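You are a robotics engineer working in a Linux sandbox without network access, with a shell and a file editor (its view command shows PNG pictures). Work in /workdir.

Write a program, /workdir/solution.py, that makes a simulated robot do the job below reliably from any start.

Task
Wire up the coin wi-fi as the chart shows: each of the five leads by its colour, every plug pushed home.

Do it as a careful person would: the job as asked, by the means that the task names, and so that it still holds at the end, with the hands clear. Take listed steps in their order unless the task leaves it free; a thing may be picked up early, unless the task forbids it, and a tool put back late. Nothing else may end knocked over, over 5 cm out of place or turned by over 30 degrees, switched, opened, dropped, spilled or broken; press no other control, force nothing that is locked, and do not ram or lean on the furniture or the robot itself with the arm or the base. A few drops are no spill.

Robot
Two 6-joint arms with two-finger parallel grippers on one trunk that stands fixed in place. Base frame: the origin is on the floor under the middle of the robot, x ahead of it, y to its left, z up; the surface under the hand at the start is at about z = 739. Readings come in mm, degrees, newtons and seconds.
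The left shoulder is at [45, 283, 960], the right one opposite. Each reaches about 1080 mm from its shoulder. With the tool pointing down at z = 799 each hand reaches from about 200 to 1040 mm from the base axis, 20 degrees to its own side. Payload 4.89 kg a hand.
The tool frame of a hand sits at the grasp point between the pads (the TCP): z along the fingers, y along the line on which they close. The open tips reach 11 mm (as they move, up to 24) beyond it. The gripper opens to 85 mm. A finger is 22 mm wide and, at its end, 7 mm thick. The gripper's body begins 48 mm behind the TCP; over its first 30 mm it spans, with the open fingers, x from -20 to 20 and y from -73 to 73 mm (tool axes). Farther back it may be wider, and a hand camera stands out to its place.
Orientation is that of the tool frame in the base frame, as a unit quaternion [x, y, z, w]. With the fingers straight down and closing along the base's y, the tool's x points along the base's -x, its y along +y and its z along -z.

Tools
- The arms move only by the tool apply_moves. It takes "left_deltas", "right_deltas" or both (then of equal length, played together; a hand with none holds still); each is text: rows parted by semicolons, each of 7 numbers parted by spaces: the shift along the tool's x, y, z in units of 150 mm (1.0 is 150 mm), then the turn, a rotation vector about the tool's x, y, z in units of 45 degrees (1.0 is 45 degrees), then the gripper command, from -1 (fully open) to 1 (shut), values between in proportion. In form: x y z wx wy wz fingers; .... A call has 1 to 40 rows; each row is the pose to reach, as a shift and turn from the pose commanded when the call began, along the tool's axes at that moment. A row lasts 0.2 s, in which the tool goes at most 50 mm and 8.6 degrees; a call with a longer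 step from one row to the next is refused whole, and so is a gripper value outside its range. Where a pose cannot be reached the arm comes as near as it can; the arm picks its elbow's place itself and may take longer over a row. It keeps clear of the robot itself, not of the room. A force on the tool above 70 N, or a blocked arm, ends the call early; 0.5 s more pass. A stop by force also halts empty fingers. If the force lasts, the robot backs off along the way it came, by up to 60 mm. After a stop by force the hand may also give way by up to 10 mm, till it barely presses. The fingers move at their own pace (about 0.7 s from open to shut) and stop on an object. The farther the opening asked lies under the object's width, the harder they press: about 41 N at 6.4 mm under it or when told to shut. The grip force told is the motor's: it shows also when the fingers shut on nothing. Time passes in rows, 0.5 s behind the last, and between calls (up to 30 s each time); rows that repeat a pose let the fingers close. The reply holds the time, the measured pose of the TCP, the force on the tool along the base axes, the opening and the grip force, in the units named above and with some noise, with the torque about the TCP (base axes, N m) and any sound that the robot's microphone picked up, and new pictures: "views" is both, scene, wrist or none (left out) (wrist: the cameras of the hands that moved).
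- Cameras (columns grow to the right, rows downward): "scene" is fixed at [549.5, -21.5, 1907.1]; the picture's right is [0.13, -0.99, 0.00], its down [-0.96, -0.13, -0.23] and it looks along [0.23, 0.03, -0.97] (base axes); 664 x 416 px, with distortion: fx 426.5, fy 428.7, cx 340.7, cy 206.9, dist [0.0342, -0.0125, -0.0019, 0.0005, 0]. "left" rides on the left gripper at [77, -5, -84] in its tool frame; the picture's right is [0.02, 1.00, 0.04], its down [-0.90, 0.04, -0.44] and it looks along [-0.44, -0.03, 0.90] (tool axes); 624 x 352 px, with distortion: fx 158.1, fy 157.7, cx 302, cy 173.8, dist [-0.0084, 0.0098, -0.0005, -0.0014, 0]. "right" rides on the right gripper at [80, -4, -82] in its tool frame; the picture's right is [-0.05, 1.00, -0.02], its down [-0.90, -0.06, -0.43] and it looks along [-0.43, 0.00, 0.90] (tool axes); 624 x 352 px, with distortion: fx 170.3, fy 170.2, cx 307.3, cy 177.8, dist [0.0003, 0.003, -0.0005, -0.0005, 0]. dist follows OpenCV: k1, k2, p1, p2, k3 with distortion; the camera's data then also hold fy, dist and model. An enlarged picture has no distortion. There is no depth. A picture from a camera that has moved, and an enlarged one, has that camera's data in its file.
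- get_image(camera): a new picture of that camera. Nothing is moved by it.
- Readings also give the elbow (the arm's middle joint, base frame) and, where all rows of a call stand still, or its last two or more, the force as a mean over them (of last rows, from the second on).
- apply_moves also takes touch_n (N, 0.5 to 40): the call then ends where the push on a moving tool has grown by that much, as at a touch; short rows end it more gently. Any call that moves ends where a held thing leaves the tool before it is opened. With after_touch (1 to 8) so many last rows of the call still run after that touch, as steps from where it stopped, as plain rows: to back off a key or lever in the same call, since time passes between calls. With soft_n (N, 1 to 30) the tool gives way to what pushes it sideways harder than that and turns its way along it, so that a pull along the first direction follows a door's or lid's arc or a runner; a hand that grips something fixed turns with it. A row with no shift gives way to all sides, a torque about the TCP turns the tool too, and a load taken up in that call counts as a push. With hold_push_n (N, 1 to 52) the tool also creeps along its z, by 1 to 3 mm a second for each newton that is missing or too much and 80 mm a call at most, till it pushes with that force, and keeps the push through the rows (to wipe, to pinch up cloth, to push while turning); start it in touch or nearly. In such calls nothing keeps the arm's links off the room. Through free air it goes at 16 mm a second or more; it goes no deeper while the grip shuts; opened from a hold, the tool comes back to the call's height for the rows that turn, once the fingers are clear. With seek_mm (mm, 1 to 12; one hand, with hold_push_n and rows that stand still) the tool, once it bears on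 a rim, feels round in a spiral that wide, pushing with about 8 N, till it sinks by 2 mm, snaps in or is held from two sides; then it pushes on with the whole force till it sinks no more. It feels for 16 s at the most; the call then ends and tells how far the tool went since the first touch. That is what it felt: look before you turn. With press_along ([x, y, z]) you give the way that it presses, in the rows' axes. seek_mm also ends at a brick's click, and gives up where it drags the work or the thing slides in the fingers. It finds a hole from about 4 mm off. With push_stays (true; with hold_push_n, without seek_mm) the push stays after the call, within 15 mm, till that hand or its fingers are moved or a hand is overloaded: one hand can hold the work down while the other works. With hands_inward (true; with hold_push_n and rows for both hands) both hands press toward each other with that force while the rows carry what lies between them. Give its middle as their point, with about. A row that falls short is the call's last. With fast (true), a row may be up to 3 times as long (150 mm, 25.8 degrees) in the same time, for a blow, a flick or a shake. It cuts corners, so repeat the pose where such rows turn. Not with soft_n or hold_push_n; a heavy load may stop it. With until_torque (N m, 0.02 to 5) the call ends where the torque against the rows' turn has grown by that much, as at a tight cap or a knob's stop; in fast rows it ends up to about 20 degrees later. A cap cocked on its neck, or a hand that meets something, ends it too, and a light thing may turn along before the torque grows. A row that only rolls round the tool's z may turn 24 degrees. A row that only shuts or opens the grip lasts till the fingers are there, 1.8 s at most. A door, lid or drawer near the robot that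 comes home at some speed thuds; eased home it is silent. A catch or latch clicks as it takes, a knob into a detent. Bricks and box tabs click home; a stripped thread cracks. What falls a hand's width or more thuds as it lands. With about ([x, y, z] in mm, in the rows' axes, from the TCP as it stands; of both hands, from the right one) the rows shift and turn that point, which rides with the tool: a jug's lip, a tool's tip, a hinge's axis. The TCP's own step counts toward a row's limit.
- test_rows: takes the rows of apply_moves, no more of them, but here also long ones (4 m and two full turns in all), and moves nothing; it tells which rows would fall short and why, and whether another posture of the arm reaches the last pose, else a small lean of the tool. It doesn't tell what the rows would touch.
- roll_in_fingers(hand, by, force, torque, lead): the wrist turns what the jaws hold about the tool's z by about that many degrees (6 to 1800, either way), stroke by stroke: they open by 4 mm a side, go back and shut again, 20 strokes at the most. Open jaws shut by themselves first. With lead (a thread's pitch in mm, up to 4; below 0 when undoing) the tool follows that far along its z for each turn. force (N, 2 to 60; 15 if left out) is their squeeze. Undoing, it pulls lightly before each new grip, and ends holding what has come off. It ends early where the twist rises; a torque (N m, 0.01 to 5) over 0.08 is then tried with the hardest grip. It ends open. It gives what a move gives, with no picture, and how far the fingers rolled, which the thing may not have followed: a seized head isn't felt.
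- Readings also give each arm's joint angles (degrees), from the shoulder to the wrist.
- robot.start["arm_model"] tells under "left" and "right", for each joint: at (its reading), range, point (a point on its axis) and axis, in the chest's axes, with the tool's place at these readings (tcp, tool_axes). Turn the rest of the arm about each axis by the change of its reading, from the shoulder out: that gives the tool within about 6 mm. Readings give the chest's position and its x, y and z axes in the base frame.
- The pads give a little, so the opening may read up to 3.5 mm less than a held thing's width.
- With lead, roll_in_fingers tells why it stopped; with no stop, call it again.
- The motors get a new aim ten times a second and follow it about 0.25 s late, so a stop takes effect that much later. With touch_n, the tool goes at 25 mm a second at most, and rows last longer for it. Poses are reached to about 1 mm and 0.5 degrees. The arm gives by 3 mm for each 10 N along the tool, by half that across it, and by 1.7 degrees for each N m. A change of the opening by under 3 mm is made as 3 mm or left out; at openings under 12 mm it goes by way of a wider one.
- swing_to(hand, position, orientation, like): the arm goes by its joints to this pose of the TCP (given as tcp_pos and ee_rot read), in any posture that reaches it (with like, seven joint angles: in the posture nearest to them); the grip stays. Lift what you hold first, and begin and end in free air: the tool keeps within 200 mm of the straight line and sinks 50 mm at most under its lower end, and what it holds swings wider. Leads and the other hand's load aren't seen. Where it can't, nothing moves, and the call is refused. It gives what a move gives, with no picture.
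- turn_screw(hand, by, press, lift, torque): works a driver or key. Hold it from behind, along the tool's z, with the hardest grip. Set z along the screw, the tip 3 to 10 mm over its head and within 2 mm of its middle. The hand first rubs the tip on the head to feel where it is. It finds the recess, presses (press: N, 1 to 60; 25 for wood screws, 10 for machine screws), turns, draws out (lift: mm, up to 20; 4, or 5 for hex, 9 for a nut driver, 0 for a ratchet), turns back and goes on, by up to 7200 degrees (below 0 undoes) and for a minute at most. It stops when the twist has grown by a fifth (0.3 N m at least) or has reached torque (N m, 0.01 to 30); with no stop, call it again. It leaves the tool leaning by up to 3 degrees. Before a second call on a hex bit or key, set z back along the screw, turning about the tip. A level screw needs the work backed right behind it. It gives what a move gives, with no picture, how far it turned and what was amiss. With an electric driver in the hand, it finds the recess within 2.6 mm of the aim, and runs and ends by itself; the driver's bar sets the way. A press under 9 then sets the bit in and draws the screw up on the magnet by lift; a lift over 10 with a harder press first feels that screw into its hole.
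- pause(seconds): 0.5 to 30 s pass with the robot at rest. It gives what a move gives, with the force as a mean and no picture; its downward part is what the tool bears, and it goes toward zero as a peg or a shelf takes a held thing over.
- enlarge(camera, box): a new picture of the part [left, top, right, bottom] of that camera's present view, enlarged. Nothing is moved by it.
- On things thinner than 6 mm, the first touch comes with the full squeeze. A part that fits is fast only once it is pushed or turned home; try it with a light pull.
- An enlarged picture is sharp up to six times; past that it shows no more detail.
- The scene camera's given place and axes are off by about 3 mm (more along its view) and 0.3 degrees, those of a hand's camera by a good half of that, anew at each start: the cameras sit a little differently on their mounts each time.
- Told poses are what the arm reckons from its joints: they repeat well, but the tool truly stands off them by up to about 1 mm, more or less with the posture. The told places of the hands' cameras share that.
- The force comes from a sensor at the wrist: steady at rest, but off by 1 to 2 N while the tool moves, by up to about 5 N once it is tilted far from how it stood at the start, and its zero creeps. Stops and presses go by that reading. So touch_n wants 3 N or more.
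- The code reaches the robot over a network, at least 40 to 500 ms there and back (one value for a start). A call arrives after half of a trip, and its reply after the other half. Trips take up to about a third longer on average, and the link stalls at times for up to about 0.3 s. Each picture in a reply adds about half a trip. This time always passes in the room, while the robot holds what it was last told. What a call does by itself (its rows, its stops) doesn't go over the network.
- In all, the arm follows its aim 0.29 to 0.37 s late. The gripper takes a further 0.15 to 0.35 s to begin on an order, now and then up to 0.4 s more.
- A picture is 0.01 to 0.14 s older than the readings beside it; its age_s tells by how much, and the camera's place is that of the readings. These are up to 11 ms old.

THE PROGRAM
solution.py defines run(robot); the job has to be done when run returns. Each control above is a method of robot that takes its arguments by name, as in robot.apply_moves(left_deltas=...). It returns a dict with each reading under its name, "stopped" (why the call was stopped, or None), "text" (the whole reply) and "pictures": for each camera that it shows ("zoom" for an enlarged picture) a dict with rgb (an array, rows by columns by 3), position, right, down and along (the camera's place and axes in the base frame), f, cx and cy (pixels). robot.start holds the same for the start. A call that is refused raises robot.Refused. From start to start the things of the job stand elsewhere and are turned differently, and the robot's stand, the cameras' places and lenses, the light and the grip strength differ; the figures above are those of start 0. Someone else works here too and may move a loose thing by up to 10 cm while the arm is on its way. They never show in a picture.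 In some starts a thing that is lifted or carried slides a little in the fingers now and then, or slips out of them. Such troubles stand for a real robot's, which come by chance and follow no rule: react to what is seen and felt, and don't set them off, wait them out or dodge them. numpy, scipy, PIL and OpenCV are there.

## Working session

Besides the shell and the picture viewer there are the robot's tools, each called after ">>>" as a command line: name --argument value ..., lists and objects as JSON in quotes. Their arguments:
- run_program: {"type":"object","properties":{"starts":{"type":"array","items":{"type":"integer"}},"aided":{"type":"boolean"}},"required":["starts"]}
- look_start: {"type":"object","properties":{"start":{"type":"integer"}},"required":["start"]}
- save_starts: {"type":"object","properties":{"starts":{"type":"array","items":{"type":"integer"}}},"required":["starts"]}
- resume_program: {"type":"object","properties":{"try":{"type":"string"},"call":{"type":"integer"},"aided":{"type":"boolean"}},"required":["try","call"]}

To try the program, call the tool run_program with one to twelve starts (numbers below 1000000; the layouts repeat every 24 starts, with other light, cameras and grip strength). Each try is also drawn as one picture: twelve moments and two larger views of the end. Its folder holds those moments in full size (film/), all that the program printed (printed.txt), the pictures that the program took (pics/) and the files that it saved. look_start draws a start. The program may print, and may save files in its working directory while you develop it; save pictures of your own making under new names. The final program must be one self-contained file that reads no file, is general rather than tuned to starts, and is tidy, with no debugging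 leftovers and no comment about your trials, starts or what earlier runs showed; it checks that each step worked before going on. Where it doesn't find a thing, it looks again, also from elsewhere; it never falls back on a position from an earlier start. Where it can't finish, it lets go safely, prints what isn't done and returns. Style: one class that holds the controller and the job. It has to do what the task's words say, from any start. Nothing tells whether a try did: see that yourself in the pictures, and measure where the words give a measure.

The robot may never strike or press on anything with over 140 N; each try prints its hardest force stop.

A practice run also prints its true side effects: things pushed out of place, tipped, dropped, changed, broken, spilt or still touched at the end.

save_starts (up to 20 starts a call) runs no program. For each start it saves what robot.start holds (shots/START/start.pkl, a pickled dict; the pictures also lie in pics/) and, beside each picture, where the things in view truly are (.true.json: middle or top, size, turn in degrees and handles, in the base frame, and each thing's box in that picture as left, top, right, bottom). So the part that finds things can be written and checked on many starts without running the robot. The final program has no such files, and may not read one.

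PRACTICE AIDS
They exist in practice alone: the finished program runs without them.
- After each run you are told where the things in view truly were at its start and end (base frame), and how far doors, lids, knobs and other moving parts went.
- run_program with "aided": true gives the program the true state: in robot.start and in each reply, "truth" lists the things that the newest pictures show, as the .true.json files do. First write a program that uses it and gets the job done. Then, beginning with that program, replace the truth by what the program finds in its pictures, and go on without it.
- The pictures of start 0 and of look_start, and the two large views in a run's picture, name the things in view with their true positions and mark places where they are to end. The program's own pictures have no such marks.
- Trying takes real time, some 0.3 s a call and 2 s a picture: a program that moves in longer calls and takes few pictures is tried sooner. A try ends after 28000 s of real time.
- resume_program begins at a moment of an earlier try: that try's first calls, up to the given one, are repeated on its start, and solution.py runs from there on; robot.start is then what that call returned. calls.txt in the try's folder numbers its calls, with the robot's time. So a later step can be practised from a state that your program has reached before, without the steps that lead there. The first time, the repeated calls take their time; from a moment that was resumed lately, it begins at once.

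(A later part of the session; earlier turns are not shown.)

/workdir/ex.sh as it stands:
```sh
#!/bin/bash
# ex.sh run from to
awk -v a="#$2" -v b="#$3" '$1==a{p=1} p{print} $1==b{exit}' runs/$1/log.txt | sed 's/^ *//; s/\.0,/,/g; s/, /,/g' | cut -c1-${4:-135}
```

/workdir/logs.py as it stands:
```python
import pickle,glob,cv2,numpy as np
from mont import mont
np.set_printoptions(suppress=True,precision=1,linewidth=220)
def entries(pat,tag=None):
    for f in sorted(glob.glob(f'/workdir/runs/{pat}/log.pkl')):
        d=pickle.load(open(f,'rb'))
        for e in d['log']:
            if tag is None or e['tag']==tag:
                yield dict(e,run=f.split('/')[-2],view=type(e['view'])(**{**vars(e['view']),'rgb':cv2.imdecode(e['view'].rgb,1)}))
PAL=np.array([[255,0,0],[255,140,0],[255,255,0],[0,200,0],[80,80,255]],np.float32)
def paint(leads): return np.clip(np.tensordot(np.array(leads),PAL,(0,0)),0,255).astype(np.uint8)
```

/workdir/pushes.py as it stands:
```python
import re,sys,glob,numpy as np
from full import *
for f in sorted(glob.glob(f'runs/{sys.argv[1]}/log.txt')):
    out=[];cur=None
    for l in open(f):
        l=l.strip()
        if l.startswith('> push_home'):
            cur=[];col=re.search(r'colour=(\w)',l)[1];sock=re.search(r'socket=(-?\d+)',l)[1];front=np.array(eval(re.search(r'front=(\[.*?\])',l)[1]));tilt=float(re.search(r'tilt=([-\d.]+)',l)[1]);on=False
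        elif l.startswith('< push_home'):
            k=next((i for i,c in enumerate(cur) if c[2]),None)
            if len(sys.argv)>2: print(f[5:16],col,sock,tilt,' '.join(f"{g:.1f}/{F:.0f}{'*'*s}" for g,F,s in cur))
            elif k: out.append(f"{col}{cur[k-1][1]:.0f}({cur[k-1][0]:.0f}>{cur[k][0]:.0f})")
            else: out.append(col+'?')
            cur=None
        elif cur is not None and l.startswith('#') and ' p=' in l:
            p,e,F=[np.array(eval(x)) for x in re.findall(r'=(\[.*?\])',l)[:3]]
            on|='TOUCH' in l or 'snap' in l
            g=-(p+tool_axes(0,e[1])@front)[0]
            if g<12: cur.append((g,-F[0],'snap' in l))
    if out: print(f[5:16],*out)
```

View /workdir/runs/015_start66/film.png

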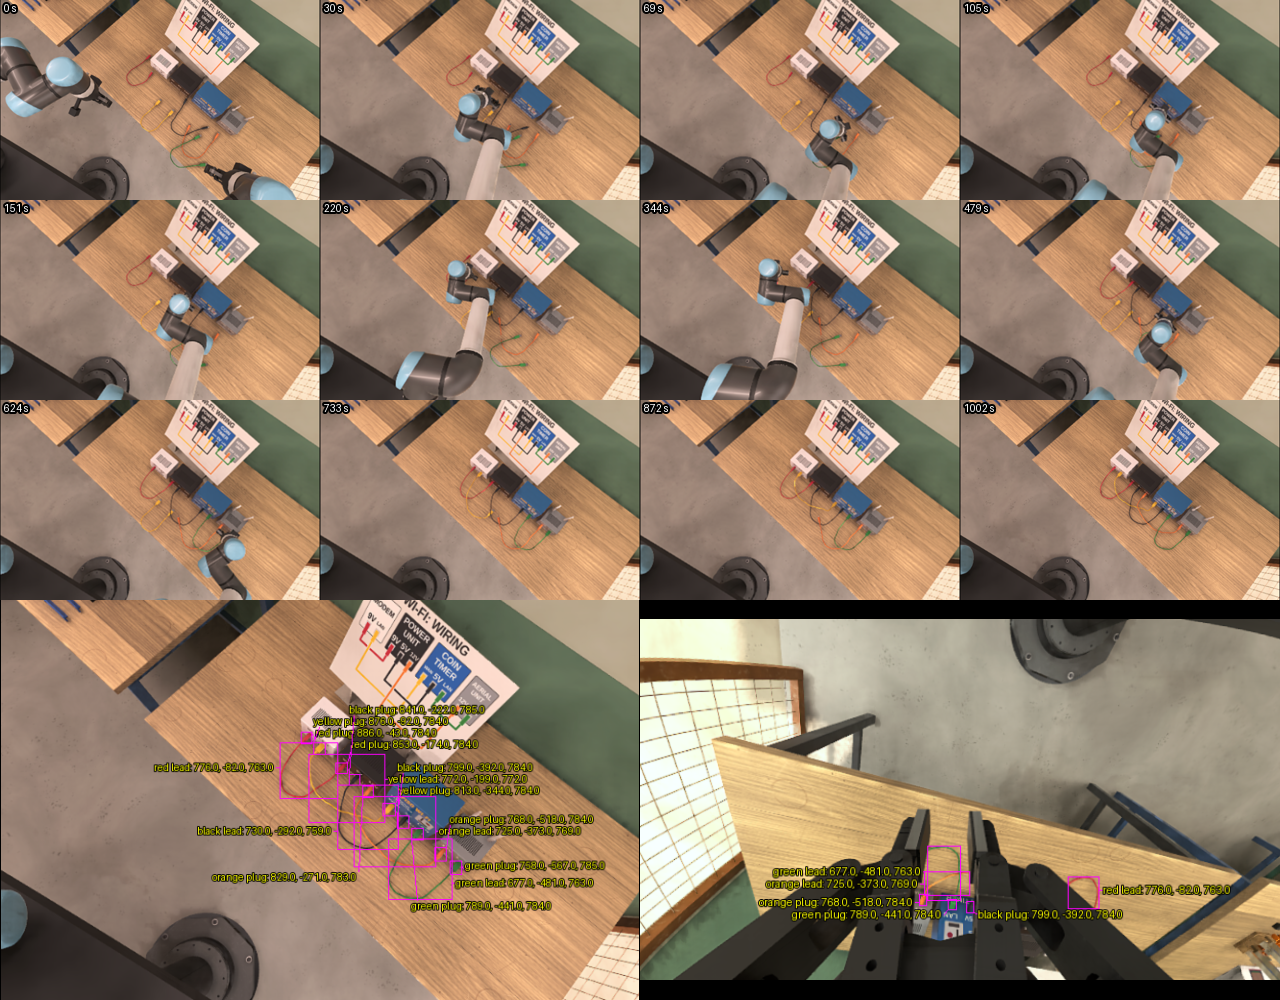

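>>> run_program --starts '[1008,1009,1010,1011,1012,1013,1014,1015,1016,1017,1018,1019]'

```text
start 1008: the program ran to its end; ended at 835 s after 390 calls; force stops 0; side effects: none; picture: runs/017_start1008/film.png
truly, at the start (base frame, mm): red lead middle [671.0, 235.0, 742.0]; red plug middle [778.0, 286.0, 745.0], turned -77.0 degrees; red plug middle [764.0, 219.0, 745.0], turned -69.0 degrees; yellow lead middle [720.0, 74.0, 742.0]; yellow plug middle [812.0, 86.0, 745.0], turned -95.0 degrees; yellow plug middle [832.0, 50.0, 745.0], turned -86.0 degrees; black lead middle [683.0, -108.0, 745.0]; black plug middle [760.0, -29.0, 745.0], turned -55.0 degrees; black plug middle [776.0, -95.0, 746.0], turned -55.0 degrees; orange lead middle [655.0, -193.0, 744.0]; orange plug middle [765.0, -162.0, 746.0], turned -99.0 degrees; orange plug middle [748.0, -258.0, 745.0], turned -101.0 degrees; green lead middle [665.0, -290.0, 743.0]; green plug middle [776.0, -339.0, 745.0], turned -137.0 degrees; green plug middle [696.0, -392.0, 745.0], turned -129.0 degrees
truly, at the end (base frame, mm): red lead middle [789.0, 143.0, 761.0]; red plug middle [894.0, 197.0, 783.0], turned -98.0 degrees; red plug middle [876.0, 63.0, 784.0], turned -98.0 degrees; yellow lead middle [795.0, 29.0, 768.0]; yellow plug middle [890.0, 147.0, 784.0], turned -98.0 degrees; yellow plug middle [855.0, -110.0, 784.0], turned -98.0 degrees; black lead middle [771.0, -66.0, 763.0]; black plug middle [870.0, 13.0, 784.0], turned -97.0 degrees; black plug middle [846.0, -159.0, 784.0], turned -99.0 degrees; orange lead middle [769.0, -151.0, 765.0]; orange plug middle [863.0, -36.0, 784.0], turned -96.0 degrees; orange plug middle [829.0, -288.0, 784.0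], turned -98.0 degrees; green lead middle [737.0, -254.0, 762.0]; green plug middle [841.0, -209.0, 784.0], turned -97.0 degrees; green plug middle [824.0, -338.0, 784.0], turned -98.0 degrees
plugged 10 setbacks 0

start 1009: the program ran to its end; ended at 823 s after 412 calls; force stops 0; side effects: none; picture: runs/017_start1009/film.png
truly, at the start (base frame, mm): red lead middle [594.0, 431.0, 748.0]; red plug middle [700.0, 506.0, 751.0], turned -57.0 degrees; red plug middle [675.0, 402.0, 751.0], turned -51.0 degrees; yellow lead middle [663.0, 267.0, 748.0]; yellow plug middle [769.0, 327.0, 751.0], turned -84.0 degrees; yellow plug middle [763.0, 227.0, 751.0], turned -81.0 degrees; black lead middle [658.0, 87.0, 748.0]; black plug middle [740.0, 102.0, 751.0], turned -116.0 degrees; black plug middle [774.0, 60.0, 751.0], turned -86.0 degrees; orange lead middle [692.0, -60.0, 748.0]; orange plug middle [755.0, 34.0, 751.0], turned -52.0 degrees; orange plug middle [793.0, -33.0, 751.0], turned -62.0 degrees; green lead middle [667.0, -156.0, 749.0]; green plug middle [778.0, -183.0, 751.0], turned -107.0 degrees; green plug middle [729.0, -239.0, 751.0], turned -118.0 degrees
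truly, at the end (base frame, mm): red lead middle [700.0, 328.0, 768.0]; red plug middle [783.0, 406.0, 789.0], turned -78.0 degrees; red plug middle [810.0, 274.0, 789.0], turned -78.0 degrees; yellow lead middle [745.0, 215.0, 774.0]; yellow plug middle [795.0, 358.0, 790.0], turned -78.0 degrees; yellow plug middle [848.0, 103.0, 790.0], turned -79.0 degrees; black lead middle [748.0, 118.0, 766.0]; black plug middle [820.0, 225.0, 789.0], turned -78.0 degrees; black plug middle [856.0, 54.0, 789.0], turned -78.0 degrees; orange lead middle [778.0, 35.0, 771.0]; orange plug middle [826.0, 175.0, 788.0], turned -79.0 degrees; orange plug middle [882.0, -73.0, 790.0], turned -80.0 degrees; green lead middle [783.0, -73.0, 768.0]; green plug middle [868.0, 5.0, 790.0], turned -78.0 degrees; green plug middle [894.0, -122.0, 790.0], turned -78.0 degrees
plugged 10 setbacks 0

start 1010: the program ran to its end; ended at 919 s after 414 calls; force stops 0; side effects: none; picture: runs/017_start1010/film.png
truly, at the start (base frame, mm): red lead middle [708.0, 379.0, 737.0]; red plug middle [830.0, 404.0, 740.0], turned -99.0 degrees; red plug middle [779.0, 291.0, 740.0], turned -112.0 degrees; yellow lead middle [625.0, 188.0, 737.0]; yellow plug middle [739.0, 220.0, 740.0], turned -106.0 degrees; yellow plug middle [708.0, 95.0, 740.0], turned -117.0 degrees; black lead middle [698.0, 14.0, 737.0]; black plug middle [808.0, 35.0, 740.0], turned -100.0 degrees; black plug middle [791.0, -33.0, 740.0], turned -93.0 degrees; orange lead middle [701.0, -161.0, 737.0]; orange plug middle [791.0, -155.0, 740.0], turned -126.0 degrees; orange plug middle [803.0, -217.0, 740.0], turned -113.0 degrees; green lead middle [689.0, -259.0, 738.0]; green plug middle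 [752.0, -166.0, 740.0], turned -68.0 degrees; green plug middle [812.0, -264.0, 740.0], turned -57.0 degrees
truly, at the end (base frame, mm): red lead middle [751.0, 203.0, 757.0]; red plug middle [848.0, 271.0, 778.0], turned -89.0 degrees; red plug middle [849.0, 136.0, 778.0], turned -90.0 degrees; yellow lead middle [772.0, 90.0, 765.0]; yellow plug middle [850.0, 220.0, 779.0], turned -88.0 degrees; yellow plug middle [852.0, -39.0, 779.0], turned -90.0 degrees; black lead middle [757.0, -2.0, 755.0]; black plug middle [849.0, 86.0, 778.0], turned -89.0 degrees; black plug middle [851.0, -89.0, 778.0], turned -89.0 degrees; orange lead middle [772.0, -92.0, 763.0]; orange plug middle [850.0, 36.0, 778.0], turned -89.0 degrees; orange plug middle [851.0, -219.0, 778.0], turned -91.0 degrees; green lead middle [754.0, -199.0, 757.0]; green plug middle [853.0, -139.0, 779.0], turned -90.0 degrees; green plug middle [854.0, -269.0, 778.0], turned -90.0 degrees
plugged 10 setbacks 0

start 1011: the program ran to its end; ended at 930 s after 417 calls; force stops 0; side effects: none; picture: runs/017_start1011/film.png
truly, at the start (base frame, mm): red lead middle [706.0, 258.0, 739.0]; red plug middle [781.0, 357.0, 742.0], turned -62.0 degrees; red plug middle [818.0, 237.0, 742.0], turned -69.0 degrees; yellow lead middle [728.0, 67.0, 739.0]; yellow plug middle [816.0, 148.0, 742.0], turned -69.0 degrees; yellow plug middle [843.0, 13.0, 742.0], turned -95.0 degrees; black lead middle [741.0, 19.0, 740.0]; black plug middle [841.0, 107.0, 742.0], turned -66.0 degrees; black plug middle [839.0, -33.0, 742.0], turned -82.0 degrees; orange lead middle [710.0, -194.0, 739.0]; orange plug middle [811.0, -155.0, 742.0], turned -104.0 degrees; orange plug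 middle [802.0, -281.0, 742.0], turned -89.0 degrees; green lead middle [627.0, -179.0, 740.0]; green plug middle [731.0, -154.0, 742.0], turned -99.0 degrees; green plug middle [724.0, -182.0, 742.0], turned -65.0 degrees
truly, at the end (base frame, mm): red lead middle [810.0, 235.0, 759.0]; red plug middle [915.0, 289.0, 781.0], turned -97.0 degrees; red plug middle [898.0, 155.0, 781.0], turned -97.0 degrees; yellow lead middle [822.0, 118.0, 757.0]; yellow plug middle [911.0, 239.0, 781.0], turned -97.0 degrees; yellow plug middle [879.0, -19.0, 781.0], turned -97.0 degrees; black lead middle [789.0, 30.0, 757.0]; black plug middle [892.0, 105.0, 780.0], turned -97.0 degrees; black plug middle [871.0, -68.0, 780.0], turned -98.0 degrees; orange lead middle [794.0, -63.0, 762.0]; orange plug middle [886.0, 55.0, 781.0], turned -97.0 degrees; orange plug middle [855.0, -197.0, 781.0], turned -98.0 degrees; green lead middle [761.0, -169.0, 759.0]; green plug middle [867.0, -119.0, 781.0], turned -96.0 degrees; green plug middle [851.0, -248.0, 781.0], turned -97.0 degrees
plugged 10 setbacks 0

start 1012: the program ran to its end; ended at 768 s after 380 calls; force stops 0; side effects: none; picture: runs/017_start1012/film.png
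truly, at the start (base frame, mm): red lead middle [719.0, 379.0, 737.0]; red plug middle [823.0, 321.0, 740.0], turned -128.0 degrees; red plug middle [740.0, 277.0, 740.0], turned -146.0 degrees; yellow lead middle [677.0, 131.0, 737.0]; yellow plug middle [793.0, 172.0, 740.0], turned -82.0 degrees; yellow plug middle [767.0, 69.0, 740.0], turned -98.0 degrees; black lead middle [679.0, -86.0, 738.0]; black plug middle [729.0, 41.0, 740.0], turned -48.0 degrees; black plug middle [804.0, -136.0, 740.0], turned -87.0 degrees; orange lead middle [690.0, -127.0, 737.0]; orange plug middle [747.0, -34.0, 740.0], turned -84.0 degrees; orange plug middle [823.0, -187.0, 740.0], turned -100.0 degrees; green lead middle [714.0, -262.0, 737.0]; green plug middle [817.0, -264.0, 740.0], turned -123.0 degrees; green plug middle [800.0, -348.0, 740.0], turned -117.0 degrees
truly, at the end (base frame, mm): red lead middle [753.0, 215.0, 757.0]; red plug middle [851.0, 281.0, 778.0], turned -91.0 degrees; red plug middle [850.0, 146.0, 779.0], turned -91.0 degrees; yellow lead middle [772.0, 103.0, 765.0]; yellow plug middle [852.0, 231.0, 779.0], turned -90.0 degrees; yellow plug middle [848.0, -28.0, 780.0], turned -92.0 degrees; black lead middle [754.0, 8.0, 756.0]; black plug middle [849.0, 96.0, 779.0], turned -91.0 degrees; black plug middle [847.0, -79.0, 779.0], turned -91.0 degrees; orange lead middle [772.0, -82.0, 755.0]; orange plug middle [848.0, 46.0, 778.0], turned -91.0 degrees; orange plug middle [844.0, -208.0, 779.0], turned -91.0 degrees; green lead middle [747.0, -192.0, 761.0]; green plug middle [848.0, -129.0, 779.0], turned -90.0 degrees; green plug middle [846.0, -258.0, 779.0], turned -91.0 degrees
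plugged 10 setbacks 0

start 1013: the program ran to its end; ended at 747 s after 370 calls; force stops 0; side effects: none; picture: runs/017_start1013/film.png
truly, at the start (base frame, mm): red lead middle [640.0, 87.0, 748.0]; red plug middle [717.0, 85.0, 751.0], turned -157.0 degrees; red plug middle [709.0, -37.0, 751.0], turned -142.0 degrees; yellow lead middle [694.0, -74.0, 750.0]; yellow plug middle [787.0, -50.0, 751.0], turned -120.0 degrees; yellow plug middle [800.0, -147.0, 751.0], turned -106.0 degrees; black lead middle [628.0, -202.0, 749.0]; black plug middle [742.0, -162.0, 751.0], turned -100.0 degrees; black plug middle [715.0, -280.0, 751.0], turned -109.0 degrees; orange lead middle [651.0, -278.0, 751.0]; orange plug middle [771.0, -310.0, 751.0], turned -99.0 degrees; orange plug middle [695.0, -358.0, 751.0], turned -138.0 degrees; green lead middle [626.0, -481.0, 748.0]; green plug middle [706.0, -402.0, 751.0], turned -73.0 degrees; green plug middle [747.0, -521.0, 751.0], turned -98.0 degrees
truly, at the end (base frame, mm): red lead middle [764.0, 34.0, 768.0]; red plug middle [871.0, 89.0, 790.0], turned -99.0 degrees; red plug middle [851.0, -44.0, 790.0], turned -98.0 degrees; yellow lead middle [773.0, -78.0, 768.0]; yellow plug middle [866.0, 39.0, 790.0], turned -98.0 degrees; yellow plug middle [829.0, -217.0, 790.0], turned -99.0 degrees; black lead middle [740.0, -172.0, 769.0]; black plug middle [845.0, -94.0, 789.0], turned -98.0 degrees; black plug middle [820.0, -267.0, 790.0], turned -99.0 degrees; orange lead middle [746.0, -258.0, 767.0]; orange plug middle [838.0, -144.0, 790.0], turned -96.0 degrees; orange plug middle [801.0, -396.0, 790.0], turned -98.0 degrees; green lead middle [707.0, -368.0, 768.0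]; green plug middle [814.0, -317.0, 790.0], turned -98.0 degrees; green plug middle [796.0, -446.0, 790.0], turned -98.0 degrees
plugged 10 setbacks 0

start 1014: the program ran to its end; ended at 846 s after 387 calls; force stops 0; side effects: none; picture: runs/017_start1014/film.png
truly, at the start (base frame, mm): red lead middle [598.0, 140.0, 749.0]; red plug middle [712.0, 175.0, 751.0], turned -90.0 degrees; red plug middle [686.0, 115.0, 752.0], turned -70.0 degrees; yellow lead middle [671.0, 87.0, 748.0]; yellow plug middle [760.0, 184.0, 751.0], turned -57.0 degrees; yellow plug middle [770.0, 76.0, 751.0], turned -64.0 degrees; black lead middle [699.0, -18.0, 748.0]; black plug middle [820.0, 26.0, 751.0], turned -85.0 degrees; black plug middle [781.0, -63.0, 751.0], turned -84.0 degrees; orange lead middle [765.0, -213.0, 748.0]; orange plug middle [852.0, -131.0, 751.0], turned -71.0 degrees; orange plug middle [877.0, -277.0, 751.0], turned -101.0 degrees; green lead middle [728.0, -306.0, 748.0]; green plug middle [880.0, -309.0, 751.0], turned -99.0 degrees; green plug middle [749.0, -393.0, 751.0], turned -117.0 degrees
truly, at the end (base frame, mm): red lead middle [738.0, 145.0, 769.0]; red plug middle [823.0, 225.0, 790.0], turned -81.0 degrees; red plug middle [844.0, 91.0, 790.0], turned -81.0 degrees; yellow lead middle [776.0, 36.0, 775.0]; yellow plug middle [833.0, 175.0, 790.0], turned -81.0 degrees; yellow plug middle [873.0, -81.0, 790.0], turned -82.0 degrees; black lead middle [774.0, -60.0, 766.0]; black plug middle [852.0, 42.0, 790.0], turned -80.0 degrees; black plug middle [879.0, -131.0, 790.0], turned -81.0 degrees; orange lead middle [802.0, -142.0, 775.0]; orange plug middle [859.0, -8.0, 790.0], turned -81.0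 degrees; orange plug middle [899.0, -259.0, 790.0], turned -83.0 degrees; green lead middle [802.0, -262.0, 769.0]; green plug middle [889.0, -180.0, 790.0], turned -81.0 degrees; green plug middle [910.0, -309.0, 790.0], turned -81.0 degrees
plugged 10 setbacks 0

start 1015: the program ran to its end; ended at 1021 s after 480 calls; force stops 0; side effects: none; picture: runs/017_start1015/film.png
truly, at the start (base frame, mm): red lead middle [703.0, 225.0, 739.0]; red plug middle [727.0, 319.0, 742.0], turned -55.0 degrees; red plug middle [828.0, 266.0, 742.0], turned -54.0 degrees; yellow lead middle [750.0, -45.0, 739.0]; yellow plug middle [806.0, 8.0, 742.0], turned -80.0 degrees; yellow plug middle [862.0, 3.0, 742.0], turned -39.0 degrees; black lead middle [652.0, -179.0, 741.0]; black plug middle [704.0, -98.0, 743.0], turned -58.0 degrees; black plug middle [749.0, -120.0, 743.0], turned -43.0 degrees; orange lead middle [730.0, -201.0, 740.0]; orange plug middle [841.0, -180.0, 742.0], turned -100.0 degrees; orange plug middle [821.0, -232.0, 742.0], turned -79.0 degrees; green lead middle [719.0, -291.0, 739.0]; green plug middle [825.0, -204.0, 742.0], turned -69.0 degrees; green plug middle [810.0, -328.0, 742.0], turned -63.0 degrees
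truly, at the end (base frame, mm): red lead middle [774.0, 149.0, 760.0]; red plug middle [872.0, 215.0, 782.0], turned -91.0 degrees; red plug middle [870.0, 80.0, 781.0], turned -91.0 degrees; yellow lead middle [794.0, 38.0, 765.0]; yellow plug middle [873.0, 165.0, 782.0], turned -90.0 degrees; yellow plug middle [870.0, -95.0, 781.0], turned -91.0 degrees; black lead middle [775.0, -58.0, 759.0]; black plug middle [870.0, 30.0, 781.0], turned -91.0 degrees; black plug middle [867.0, -145.0, 781.0], turned -91.0 degrees; orange lead middle [792.0, -140.0, 769.0]; orange plug middle [869.0, -20.0, 780.0], turned -91.0 degrees; orange plug middle [865.0, -275.0, 781.0], turned -92.0 degrees; green lead middle [768.0, -258.0, 759.0]; green plug middle [868.0, -195.0, 781.0], turned -91.0 degrees; green plug middle [866.0, -325.0, 781.0], turned -90.0 degrees
plugged 10 setbacks 0

start 1016: the program ran to its end; ended at 930 s after 471 calls; force stops 0; side effects: none; picture: runs/017_start1016/film.png
truly, at the start (base frame, mm): red lead middle [757.0, 152.0, 736.0]; red plug middle [836.0, 205.0, 739.0], turned -102.0 degrees; red plug middle [877.0, 121.0, 739.0], turned -81.0 degrees; yellow lead middle [715.0, 34.0, 736.0]; yellow plug middle [813.0, 26.0, 739.0], turned -152.0 degrees; yellow plug middle [753.0, -102.0, 739.0], turned -152.0 degrees; black lead middle [623.0, -210.0, 738.0]; black plug middle [735.0, -167.0, 739.0], turned -114.0 degrees; black plug middle [706.0, -302.0, 740.0], turned -107.0 degrees; orange lead middle [685.0, -276.0, 736.0]; orange plug middle [796.0, -270.0, 739.0], turned -92.0 degrees; orange plug middle [768.0, -327.0, 739.0], turned -88.0 degrees; green lead middle [550.0, -408.0, 736.0]; green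 plug middle [651.0, -363.0, 739.0], turned -84.0 degrees; green plug middle [655.0, -461.0, 739.0], turned -93.0 degrees
truly, at the end (base frame, mm): red lead middle [789.0, 14.0, 757.0]; red plug middle [900.0, 61.0, 778.0], turned -102.0 degrees; red plug middle [869.0, -70.0, 779.0], turned -102.0 degrees; yellow lead middle [788.0, -100.0, 764.0]; yellow plug middle [892.0, 12.0, 778.0], turned -101.0 degrees; yellow plug middle [838.0, -242.0, 778.0], turned -102.0 degrees; black lead middle [753.0, -191.0, 757.0]; black plug middle [862.0, -120.0, 778.0], turned -102.0 degrees; black plug middle [826.0, -291.0, 778.0], turned -102.0 degrees; orange lead middle [754.0, -278.0, 755.0]; orange plug middle [852.0, -169.0, 778.0], turned -101.0 degrees; orange plug middle [800.0, -418.0, 778.0], turned -104.0 degrees; green lead middle [708.0, -382.0, 757.0]; green plug middle [817.0, -340.0, 779.0], turned -102.0 degrees; green plug middle [791.0, -467.0, 778.0], turned -102.0 degrees
plugged 10 setbacks 0

start 1017: the program ran to its end; ended at 929 s after 453 calls; force stops 0; side effects: none; picture: runs/017_start1017/film.png
truly, at the start (base frame, mm): red lead middle [685.0, 225.0, 751.0]; red plug middle [752.0, 329.0, 754.0], turned -65.0 degrees; red plug middle [806.0, 189.0, 754.0], turned -67.0 degrees; yellow lead middle [715.0, 35.0, 753.0]; yellow plug middle [799.0, 115.0, 755.0], turned -70.0 degrees; yellow plug middle [829.0, 19.0, 754.0], turned -74.0 degrees; black lead middle [741.0, 49.0, 752.0]; black plug middle [858.0, 60.0, 754.0], turned -110.0 degrees; black plug middle [814.0, -38.0, 754.0], turned -111.0 degrees; orange lead middle [738.0, -73.0, 754.0]; orange plug middle [860.0, -33.0, 755.0], turned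 -101.0 degrees; orange plug middle [796.0, -193.0, 754.0], turned -129.0 degrees; green lead middle [628.0, -206.0, 751.0]; green plug middle [746.0, -211.0, 754.0], turned -121.0 degrees; green plug middle [671.0, -329.0, 754.0], turned -140.0 degrees
truly, at the end (base frame, mm): red lead middle [819.0, 225.0, 770.0]; red plug middle [927.0, 270.0, 793.0], turned -100.0 degrees; red plug middle [903.0, 138.0, 793.0], turned -100.0 degrees; yellow lead middle [821.0, 107.0, 776.0]; yellow plug middle [920.0, 221.0, 793.0], turned -99.0 degrees; yellow plug middle [874.0, -35.0, 793.0], turned -101.0 degrees; black lead middle [791.0, 26.0, 770.0]; black plug middle [895.0, 88.0, 793.0], turned -100.0 degrees; black plug middle [864.0, -84.0, 793.0], turned -100.0 degrees; orange lead middle [789.0, -67.0, 779.0]; orange plug middle [885.0, 39.0, 793.0], turned -99.0 degrees; orange plug middle [841.0, -212.0, 793.0], turned -102.0 degrees; green lead middle [751.0, -176.0, 773.0]; green plug middle [857.0, -134.0, 793.0], turned -100.0 degrees; green plug middle [835.0, -262.0, 793.0], turned -100.0 degrees
plugged 10 setbacks 1

start 1018: the program ran to its end; ended at 938 s after 417 calls; force stops 0; side effects: none; picture: runs/017_start1018/film.png
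truly, at the start (base frame, mm): red lead middle [705.0, 168.0, 751.0]; red plug middle [748.0, 243.0, 751.0], turned -62.0 degrees; red plug middle [802.0, 236.0, 751.0], turned -34.0 degrees; yellow lead middle [696.0, 119.0, 752.0]; yellow plug middle [837.0, 134.0, 751.0], turned -90.0 degrees; yellow plug middle [737.0, 48.0, 753.0], turned -100.0 degrees; black lead middle [698.0, 39.0, 749.0]; black plug middle [795.0, 91.0, 751.0], turned -78.0 degrees; black plug middle [804.0, 4.0, 751.0], turned -84.0 degrees; orange lead middle [683.0, -107.0, 749.0]; orange plug middle [781.0, -86.0, 751.0], turned -108.0 degrees; orange plug middle [785.0, -152.0, 751.0], turned -106.0 degrees; green lead middle [611.0, -152.0, 750.0]; green plug middle [729.0, -99.0, 751.0], turned -86.0 degrees; green plug middle [696.0, -199.0, 751.0], turned -72.0 degrees
truly, at the end (base frame, mm): red lead middle [768.0, 234.0, 767.0]; red plug middle [868.0, 297.0, 790.0], turned -92.0 degrees; red plug middle [863.0, 162.0, 789.0], turned -93.0 degrees; yellow lead middle [792.0, 112.0, 777.0]; yellow plug middle [868.0, 246.0, 790.0], turned -92.0 degrees; yellow plug middle [858.0, -13.0, 790.0], turned -93.0 degrees; black lead middle [781.0, 55.0, 770.0]; black plug middle [861.0, 112.0, 790.0], turned -92.0 degrees; black plug middle [854.0, -63.0, 790.0], turned -93.0 degrees; orange lead middle [776.0, -65.0, 771.0]; orange plug middle [858.0, 61.0, 790.0], turned -89.0 degrees; orange plug middle [849.0, -192.0, 790.0], turned -94.0 degrees; green lead middle [756.0, -166.0, 770.0]; green plug middle [854.0, -113.0, 791.0], turned -92.0 degrees; green plug middle [848.0, -243.0, 790.0], turned -92.0 degrees
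plugged 10 setbacks 0

start 1019: the program ran to its end; ended at 1139 s after 527 calls; force stops 0; side effects: none; picture: runs/017_start1019/film.png
truly, at the start (base frame, mm): red lead middle [717.0, 276.0, 733.0]; red plug middle [813.0, 337.0, 736.0], turned -84.0 degrees; red plug middle [815.0, 263.0, 736.0], turned -51.0 degrees; yellow lead middle [713.0, 74.0, 733.0]; yellow plug middle [794.0, 130.0, 736.0], turned -91.0 degrees; yellow plug middle [837.0, 52.0, 736.0], turned -80.0 degrees; black lead middle [743.0, -57.0, 733.0]; black plug middle [822.0, 26.0, 736.0], turned -76.0 degrees; black plug middle [864.0, -106.0, 736.0], turned -90.0 degrees; orange lead middle [726.0, -172.0, 733.0]; orange plug middle [843.0, -181.0, 736.0], turned -128.0 degrees; orange plug middle [792.0, -248.0, 736.0], turned -104.0 degrees; green lead middle [690.0, -162.0, 734.0]; green plug middle [812.0, -185.0, 736.0], turned -136.0 degrees; green plug middle [675.0, -305.0, 736.0], turned -167.0 degrees
truly, at the end (base frame, mm): red lead middle [764.0, 191.0, 753.0]; red plug middle [859.0, 259.0, 775.0], turned -87.0 degrees; red plug middle [865.0, 124.0, 774.0], turned -88.0 degrees; yellow lead middle [792.0, 75.0, 759.0]; yellow plug middle [863.0, 209.0, 775.0], turned -87.0 degrees; yellow plug middle [876.0, -51.0, 775.0], turned -88.0 degrees; black lead middle [779.0, -20.0, 751.0]; black plug middle [868.0, 74.0, 774.0], turned -88.0 degrees; black plug middle [876.0, -101.0, 775.0], turned -88.0 degrees; orange lead middle [798.0, -107.0, 759.0]; orange plug middle [870.0, 23.0, 775.0], turned -86.0 degrees; orange plug middle [883.0, -231.0, 774.0], turned -88.0 degrees; green lead middle [785.0, -219.0, 754.0]; green plug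 middle [880.0, -151.0, 776.0], turned -87.0 degrees; green plug middle [887.0, -281.0, 775.0], turned -87.0 degrees
plugged 10 setbacks 4
```

```bash
cd /workdir; cat runs/017_start1009/printed.txt; tail -2 runs/017_start1009/calls.txt | cut -c1-200; python summ.py -b runs/017_* | grep -v "TOW w[0-9.]*$" | cut -c1-220; python summ.py runs/017_start1009 | grep o125; python pushes.py '017_*'; grep -h -o "w=[0-9.]* [a-z]*" runs/017_*/log.txt | awk '{print $2}' | sort | uniq -c
```

```text
plugged 10 setbacks 0
411 819.6 s apply_moves
412 823.2 s apply_moves
== runs/017_start1008
#59 g-50 (-54,-187,-52) .96 w14.8 r t22 .53 @-8.4 7 12 19 25 19 26 31 33 39 41 44 46 1 y2 y9 y5 IN?T y1 y10 y5 IN?T PUSH_ANEW 0 -0 0 6 15 20 26 28 27 30* 30 -0
#211 b175 (-104,141,60) .88 w11.9 l t18 NOFIT @-11.3 8 17 2 y0 y8 y4 IN?T 4 6 10 10 11*(-2.2,2.8,0.2) 13 1
  home 0.2 3.0 1.0 1.0 -0.2 -0.5 -1.0 -0.5 -0.0 -0.5
#378 PRESS_ON [310] PUSH_ANEW 1 1 1 8 17 24 31 1
== runs/017_start1009
#27 o125 (-106,9,30) .93 w12.1 l t19 .74 @-7.6 2 7 9 14 20 24 28 29 33 34 34 35 35 36 3 y-8 y-1 y-6 IN?T y-8 y-1 y-6 IN?T PUSH_ANEW -0 -2 -2 4 11 19 26 29 29 28 28 29 30 4 RESISTS_PULL TOUCH@resists_pull
  home 0.5 1.0 0.5 1.8 6.0 1.2 1.8 1.5 1.5 1.2
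#397 PRESS_ON [125] PUSH_ANEW -2 -1 -0 6 11 21 25 28 30 32 6
== runs/017_start1010
  home 2.8 2.5 2.8 2.2 2.2 1.2 1.5 1.2 2.5 1.5
== runs/017_start1011
  home 0.8 0.8 1.8 1.2 2.5 1.2 2.0 1.8 2.2 2.2
== runs/017_start1012
  home 1.5 2.2 2.2 3.8 2.5 1.5 4.2 4.5 2.5 1.8
== runs/017_start1013
  home 0.2 -0.2 0.5 -0.2 0.2 -0.8 -0.2 2.0 1.5 1.8
== runs/017_start1014
#154 b0 (-81,73,-15) .78 w11.5 r t25 NOFIT @-6.6 6 10 15 12 17*(1.3,0.9,0.0) 16 4
  home 0.5 1.0 1.0 1.5 1.2 1.2 0.5 0.8 1.2 0.5
== runs/017_start1015
  home 1.8 1.8 1.8 1.2 2.5 2.2 0.8 -1.0 0.2 -0.8
== runs/017_start1016
#157 r225 (-35,420,22) .92 w12.0 l t19 .77 @-8.4 7 12 16 22 25 26 29 30 32 30 32 32 -0 y-8 y-1 y-4 IN?T y-9 y-2 y-5 IN?F 10 TOUCH l t14 .75 @-3.8 3 9 15 23 26 30 30 30 32 -2 y-8 y-1 y-4 IN?F seek[4.4,-1.8,-2.0 it sank] 1
  home -1.0 -0.5 -0.5 -0.5 0.2 -1.5 -1.5 3.2 1.0 -0.0
#458 PRESS_ON [225] PUSH_ANEW 1 1 1 8 16 26 29 30 2
== runs/017_start1017
#157 b0 (-88,42,-68) .87 TOW wNone FAIL
  home 0.8 1.2 1.2 0.8 2.2 2.2 0.8 2.2 2.2 1.8
== runs/017_start1018
  home 1.8 0.2 0.5 0.2 2.5 2.0 1.8 2.2 2.8 2.8
== runs/017_start1019
#248 o125 (-41,-84,-38) .97 TOW w0.00 FAIL
#267 o125 (-44,-84,-45) .96 TOW w0.00 FAIL
   > survey [1]
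#285 o125 (-42,-90,-45) .94 TOW w0.00 FAIL
   > survey [1]
#324 o125 (-118,-102,0) .96 TOW w0.00 FAIL
  home 1.5 0.8 2.0 1.0 2.0 0.8 1.5 1.5 1.2 1.0
#27 o125 (-106,9,30) .93 w12.1 l t19 .74 @-7.6 2 7 9 14 20 24 28 29 33 34 34 35 35 36 3 y-8 y-1 y-6 IN?T y-8 y-1 y-6 IN?T PUSH_ANEW -0 -2 -2 4 11 19 26 29 29 28 28 29 30 4 RESISTS_PULL TOUCH@resists_pull
017_start10 o9(1>-2) g27(1>0) b17(3>-1) o13(-1>-2) g10(0>-2) b10(5>2) y19(3>-1) y12(3>1) r22(2>1) r13(3>1)
017_start10 o? y8(1>-1) r12(1>-1) r9(2>-1) b8(1>-1) o14(0>-2) y7(2>-1) g17(2>-1) g14(1>-1) b16(3>-0)
017_start10 b18(4>0) b13(2>1) y11(5>2) r12(4>1) r11(4>1) g11(3>1) o18(5>2) o18(5>1) g13(4>2) y17(3>1)
017_start10 b18(4>1) o15(2>0) y15(4>2) b12(4>2) y8(2>0) r10(3>2) o15(2>0) g12(2>-1) r17(5>1) g13(2>-0)
017_start10 b17(3>1) g17(5>1) g10(5>2) o14(6>2) o26(5>1) b16(4>2) y16(3>1) y11(2>-1) r22(-0>-2) r30(5>1)
017_start10 b11(2>-2) y11(0>-2) o18(2>-3) y16(1>-0) o13(0>-2) g15(2>-1) g10(-0>-2) r12(0>-1) b24(2>-2) r12(2>-1)
017_start10 g12(2>-0) o21(3>-0) b19(4>1) y11(4>1) b12(1>-1) y23(4>1) r10(2>0) g10(1>-1) o14(4>1) r13(2>0)
017_start10 y10(2>0) y14(3>-1) r16(2>-1) b13(2>-0) r10(1>-1) g9(2>-0) g8(3>0) b19(2>-1) o16(1>-1) o23(2>1)
017_start10 o14(1>-1) b20(3>-1) o14(-0>-2) y12(3>1) r? r? r18(2>-0) g16(0>-2) g12(0>-2) b24(3>-0) y14(4>1)
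017_start10 r26(4>0) r13(4>2) y14(4>2) b17(3>-1) o11(3>1) y13(4>1) b17(5>0) o13(6>3) g9(3>0) g16(3>-0)
017_start10 b22(2>-2) r26(6>2) o14(3>0) r10(5>3) y17(0>-1) b13(5>3) o21(6>2) g12(2>0) y15(6>5) g10(0>-2)
017_start10 b8(1>-1) y8(2>0) b17(1>-0) y22(4>-1) r29(0>-4) r18(3>-1) o8(3>0) o17(4>1) g11(3>0) g30(3>-1)
   4134 
    377 score
    118 snap
```

```bash
cd /workdir && ./ex.sh 017_start1009 35 58 130 | cut -d' ' -f1,4-; ./ex.sh 017_start1016 165 186 130| cut -d' ' -f1,4-; python summ.py runs/017_start1016 | grep r225; python show.py 017_start1009:38 017_start1016:168 017_start1008:70 017_start1008:222 017_start1014:165
```

```text
#35 p=[-144.2,-12.4,94.3] ypr=[26.3,18,0.1] F=[0.5,0.8,-1.7] w=12.1   
> place=[-103.7,7.8,6.0] yaw=26.43 score=0.92 socket=125},{front=[-15.4,-0,27.9] tilt=18}] 
#36 p=[-99.8,124.7,100.4] ypr=[-0.2,-0.2,0.3] F=[0.5,-0.5,-1.0] w=12.1   
#37 check_hold
< tilt=18.77 score=0.74}
> place=[-103.7,7.8,6.0] yaw=26.43 score=0.92 socket=125},{front=[-16.5,-0.2,27.3] tilt=18.77 score
#38 p=[-48.4,125.1,87.5] ypr=[-0.1,19,-0.2] F=[0.7,0.5,-3.2] w=12.1   
#39 p=[-38.8,125.2,65.9] ypr=[-0.1,19,-0.2] F=[1.7,0.5,-1.4] w=12.1   
#40 p=[-38.9,125.3,65.9] ypr=[-0.1,19,-0.2] F=[1.4,0.5,-1.6] w=12.1   
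#41 p=[-32,125.7,64.8] ypr=[-0.1,19,-0.2] F=[1.4,0,-2.2] w=12.1  row 9 (left hand): TOUCH 
#42 p=[-31.5,125.7,64.7] ypr=[0,18.7,-0.1] F=[-2.5,1.9,-1.2] w=12.1   
#43 p=[-30,125.7,65.0] ypr=[-0.1,18.5,-0.2] F=[-6.7,1.7,-0.7] w=12.1   
#44 p=[-29,125.8,65.0] ypr=[0,18.4,-0.0] F=[-9.2,2.3,-0.3] w=12.1   
#45 p=[-28.3,125.6,64.7] ypr=[0,18,-0.1] F=[-14.1,0.6,0.9] w=12.1   
#46 p=[-27.8,125.8,64.0] ypr=[-0.1,17.8,-0.1] F=[-20.2,1.7,0.7] w=12.1   
#47 p=[-27.2,125.8,63.9] ypr=[-0.1,17.5,-0.0] F=[-23.7,2.2,-0.1] w=12.1   
#48 p=[-26.8,125.7,63.9] ypr=[-0.3,17.3,-0.0] F=[-27.9,1.5,0.2] w=12.1   
#49 p=[-26.3,125.7,63.6] ypr=[-0.1,17.1,-0.0] F=[-29.4,2,0.3] w=12.1   
#50 p=[-25.1,125.7,63.2] ypr=[-0.3,17,0.0] F=[-32.6,0.4,0.6] w=12.1   
#51 p=[-23.9,125.5,63.2] ypr=[-0.3,16.8,0.0] F=[-33.9,2,-0.4] w=12.1   
#52 p=[-23.2,125.7,63.0] ypr=[-0.2,16.9,-0.1] F=[-34.1,0,-0.2] w=12.1   
#53 p=[-21.3,125.7,62.9] ypr=[-0.3,16.8,0.0] F=[-34.9,2.3,0.0] w=12.1   
#54 p=[-20.1,125.9,63.0] ypr=[-0.4,16.9,-0.1] F=[-35.2,1.4,0.5] w=12.1   
#55 p=[-18.3,125.8,63.2] ypr=[-0.4,16.8,0.1] F=[-35.7,2.2,0.0] w=12.1   
#56 p=[-18.7,126,62.7] ypr=[-0.3,18.1,-0.6] F=[-3.3,-6.2,-5.4] w=12.1   
> 
#57 p=[-18.7,126,62.7] ypr=[-0.3,18.2,-0.6] F=[-3.8,-7.9,-5.4] w=12.1   
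#58 p=[-18.7,125.9,62.7] ypr=[-0.2,18.2,-0.3] F=[-5,-0.7,-4.7] w=12.1   
#165 p=[-58.2,409.9,28.0] ypr=[21.1,17.9,0.0] F=[-0.2,-0.6,0.9] w=12.0   
<
#166 p=[-78.3,401.8,94.3] ypr=[21.1,17.9,0.0] F=[-0.2,-0.5,0.4] w=12.0   
> place=[-35.9,418.3,6.0] yaw=21.11 score=0.93 socket=225},{front=[-15.9,-0,28.3] tilt=18}] 
#167 p=[-101.5,225,99.5] ypr=[-0.2,-0.1,-0.0] F=[-0.1,0.1,0.2] w=12.0   
#168 check_hold
< tilt=18.77 score=0.77}
> place=[-35.9,418.3,6.0] yaw=21.11 score=0.93 socket=225},{front=[-16.6,-0.1,28.0] tilt=18.77 score=0
#169 p=[-48.7,225.3,88.0] ypr=[-0.2,19.1,0.2] F=[-0.1,-0.4,0.3] w=12.0   
#170 p=[-39.7,224.8,66.6] ypr=[-0.2,19,0.1] F=[-0.4,-0.3,0.3] w=12.0   
#171 p=[-39.3,225.8,66.5] ypr=[-0.2,19,0.1] F=[-0.6,-0.2,0.2] w=12.0   
#172 p=[-33.2,225.2,65.5] ypr=[-0.2,19,0.1] F=[0.7,-1.2,-0.2] w=12.0  row 9 (left hand): TOUCH 
#173 p=[-32.6,225.1,65.7] ypr=[-0.2,18.7,0.2] F=[-7.1,-0.2,0.6] w=12.0   
#174 p=[-31.4,225,66.1] ypr=[-0.1,18.5,0.2] F=[-11.5,0,1.7] w=12.0   
#175 p=[-30.2,225,66.3] ypr=[-0,18.2,0.2] F=[-16,1.6,2.1] w=12.0   
#176 p=[-29.1,224.9,65.4] ypr=[-0,17.8,0.2] F=[-21.5,2.1,2.3] w=12.0   
#177 p=[-28.7,224.8,65.5] ypr=[-0,17.4,0.2] F=[-25,1.8,0.8] w=12.0   
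#178 p=[-28.6,224.7,65.5] ypr=[-0,17.3,0.2] F=[-26.4,2,0.9] w=12.0   
#179 p=[-27.7,224.7,65.1] ypr=[-0.1,17.1,0.2] F=[-29.4,1.7,0.8] w=12.0   
#180 p=[-25.6,224.7,65.0] ypr=[-0.1,17.1,0.2] F=[-29.5,1.2,1.0] w=12.0   
#181 p=[-24.6,224.9,64.9] ypr=[-0.2,17,0.2] F=[-31.5,1,0.7] w=12.0   
#182 p=[-23,225,64.8] ypr=[-0.2,17,0.2] F=[-30.5,1.2,0.2] w=12.0   
#183 p=[-21.3,224.7,65.0] ypr=[-0.2,17,0.2] F=[-31.5,1,0.0] w=12.0   
#184 p=[-19.8,224.8,65.0] ypr=[-0.1,17,0.2] F=[-31.5,1.1,0.1] w=12.0   
#185 p=[-20.1,225,64.5] ypr=[-0.1,18.2,-0.1] F=[0,-4,-4.3] w=12.0   
> 
#186 p=[-20.5,225.3,64.3] ypr=[-0.3,18.4,-0.4] F=[1.3,-8.1,-4.5] w=12.0   
#157 r225 (-35,420,22) .92 w12.0 l t19 .77 @-8.4 7 12 16 22 25 26 29 30 32 30 32 32 -0 y-8 y-1 y-4 IN?T y-9 y-2 y-5 IN?F 10 TOUCH l t14 .75 @-3.8 3 9 15 23 26 30 30 30 32 -2 y-8 y-1 y-4 IN?F seek[4.4,-1.8,-2.0 it sank] 1 y-3 y4 y-0 IN?T PUSH_ANEW 1 1 1 12 19 25 27 29 30 30 29 30 0 RESISTS_PULL TOUCH@resists_pull
017_start1016:168 [-16.6  -0.3  28. ] 18.775 0.77 [-15.9  -0.   28.3] 18 []
017_start1008:70 [-15.6  -0.3  25.4] 21.55 0.53 [-14.7  -0.   26.8] 25 []
```

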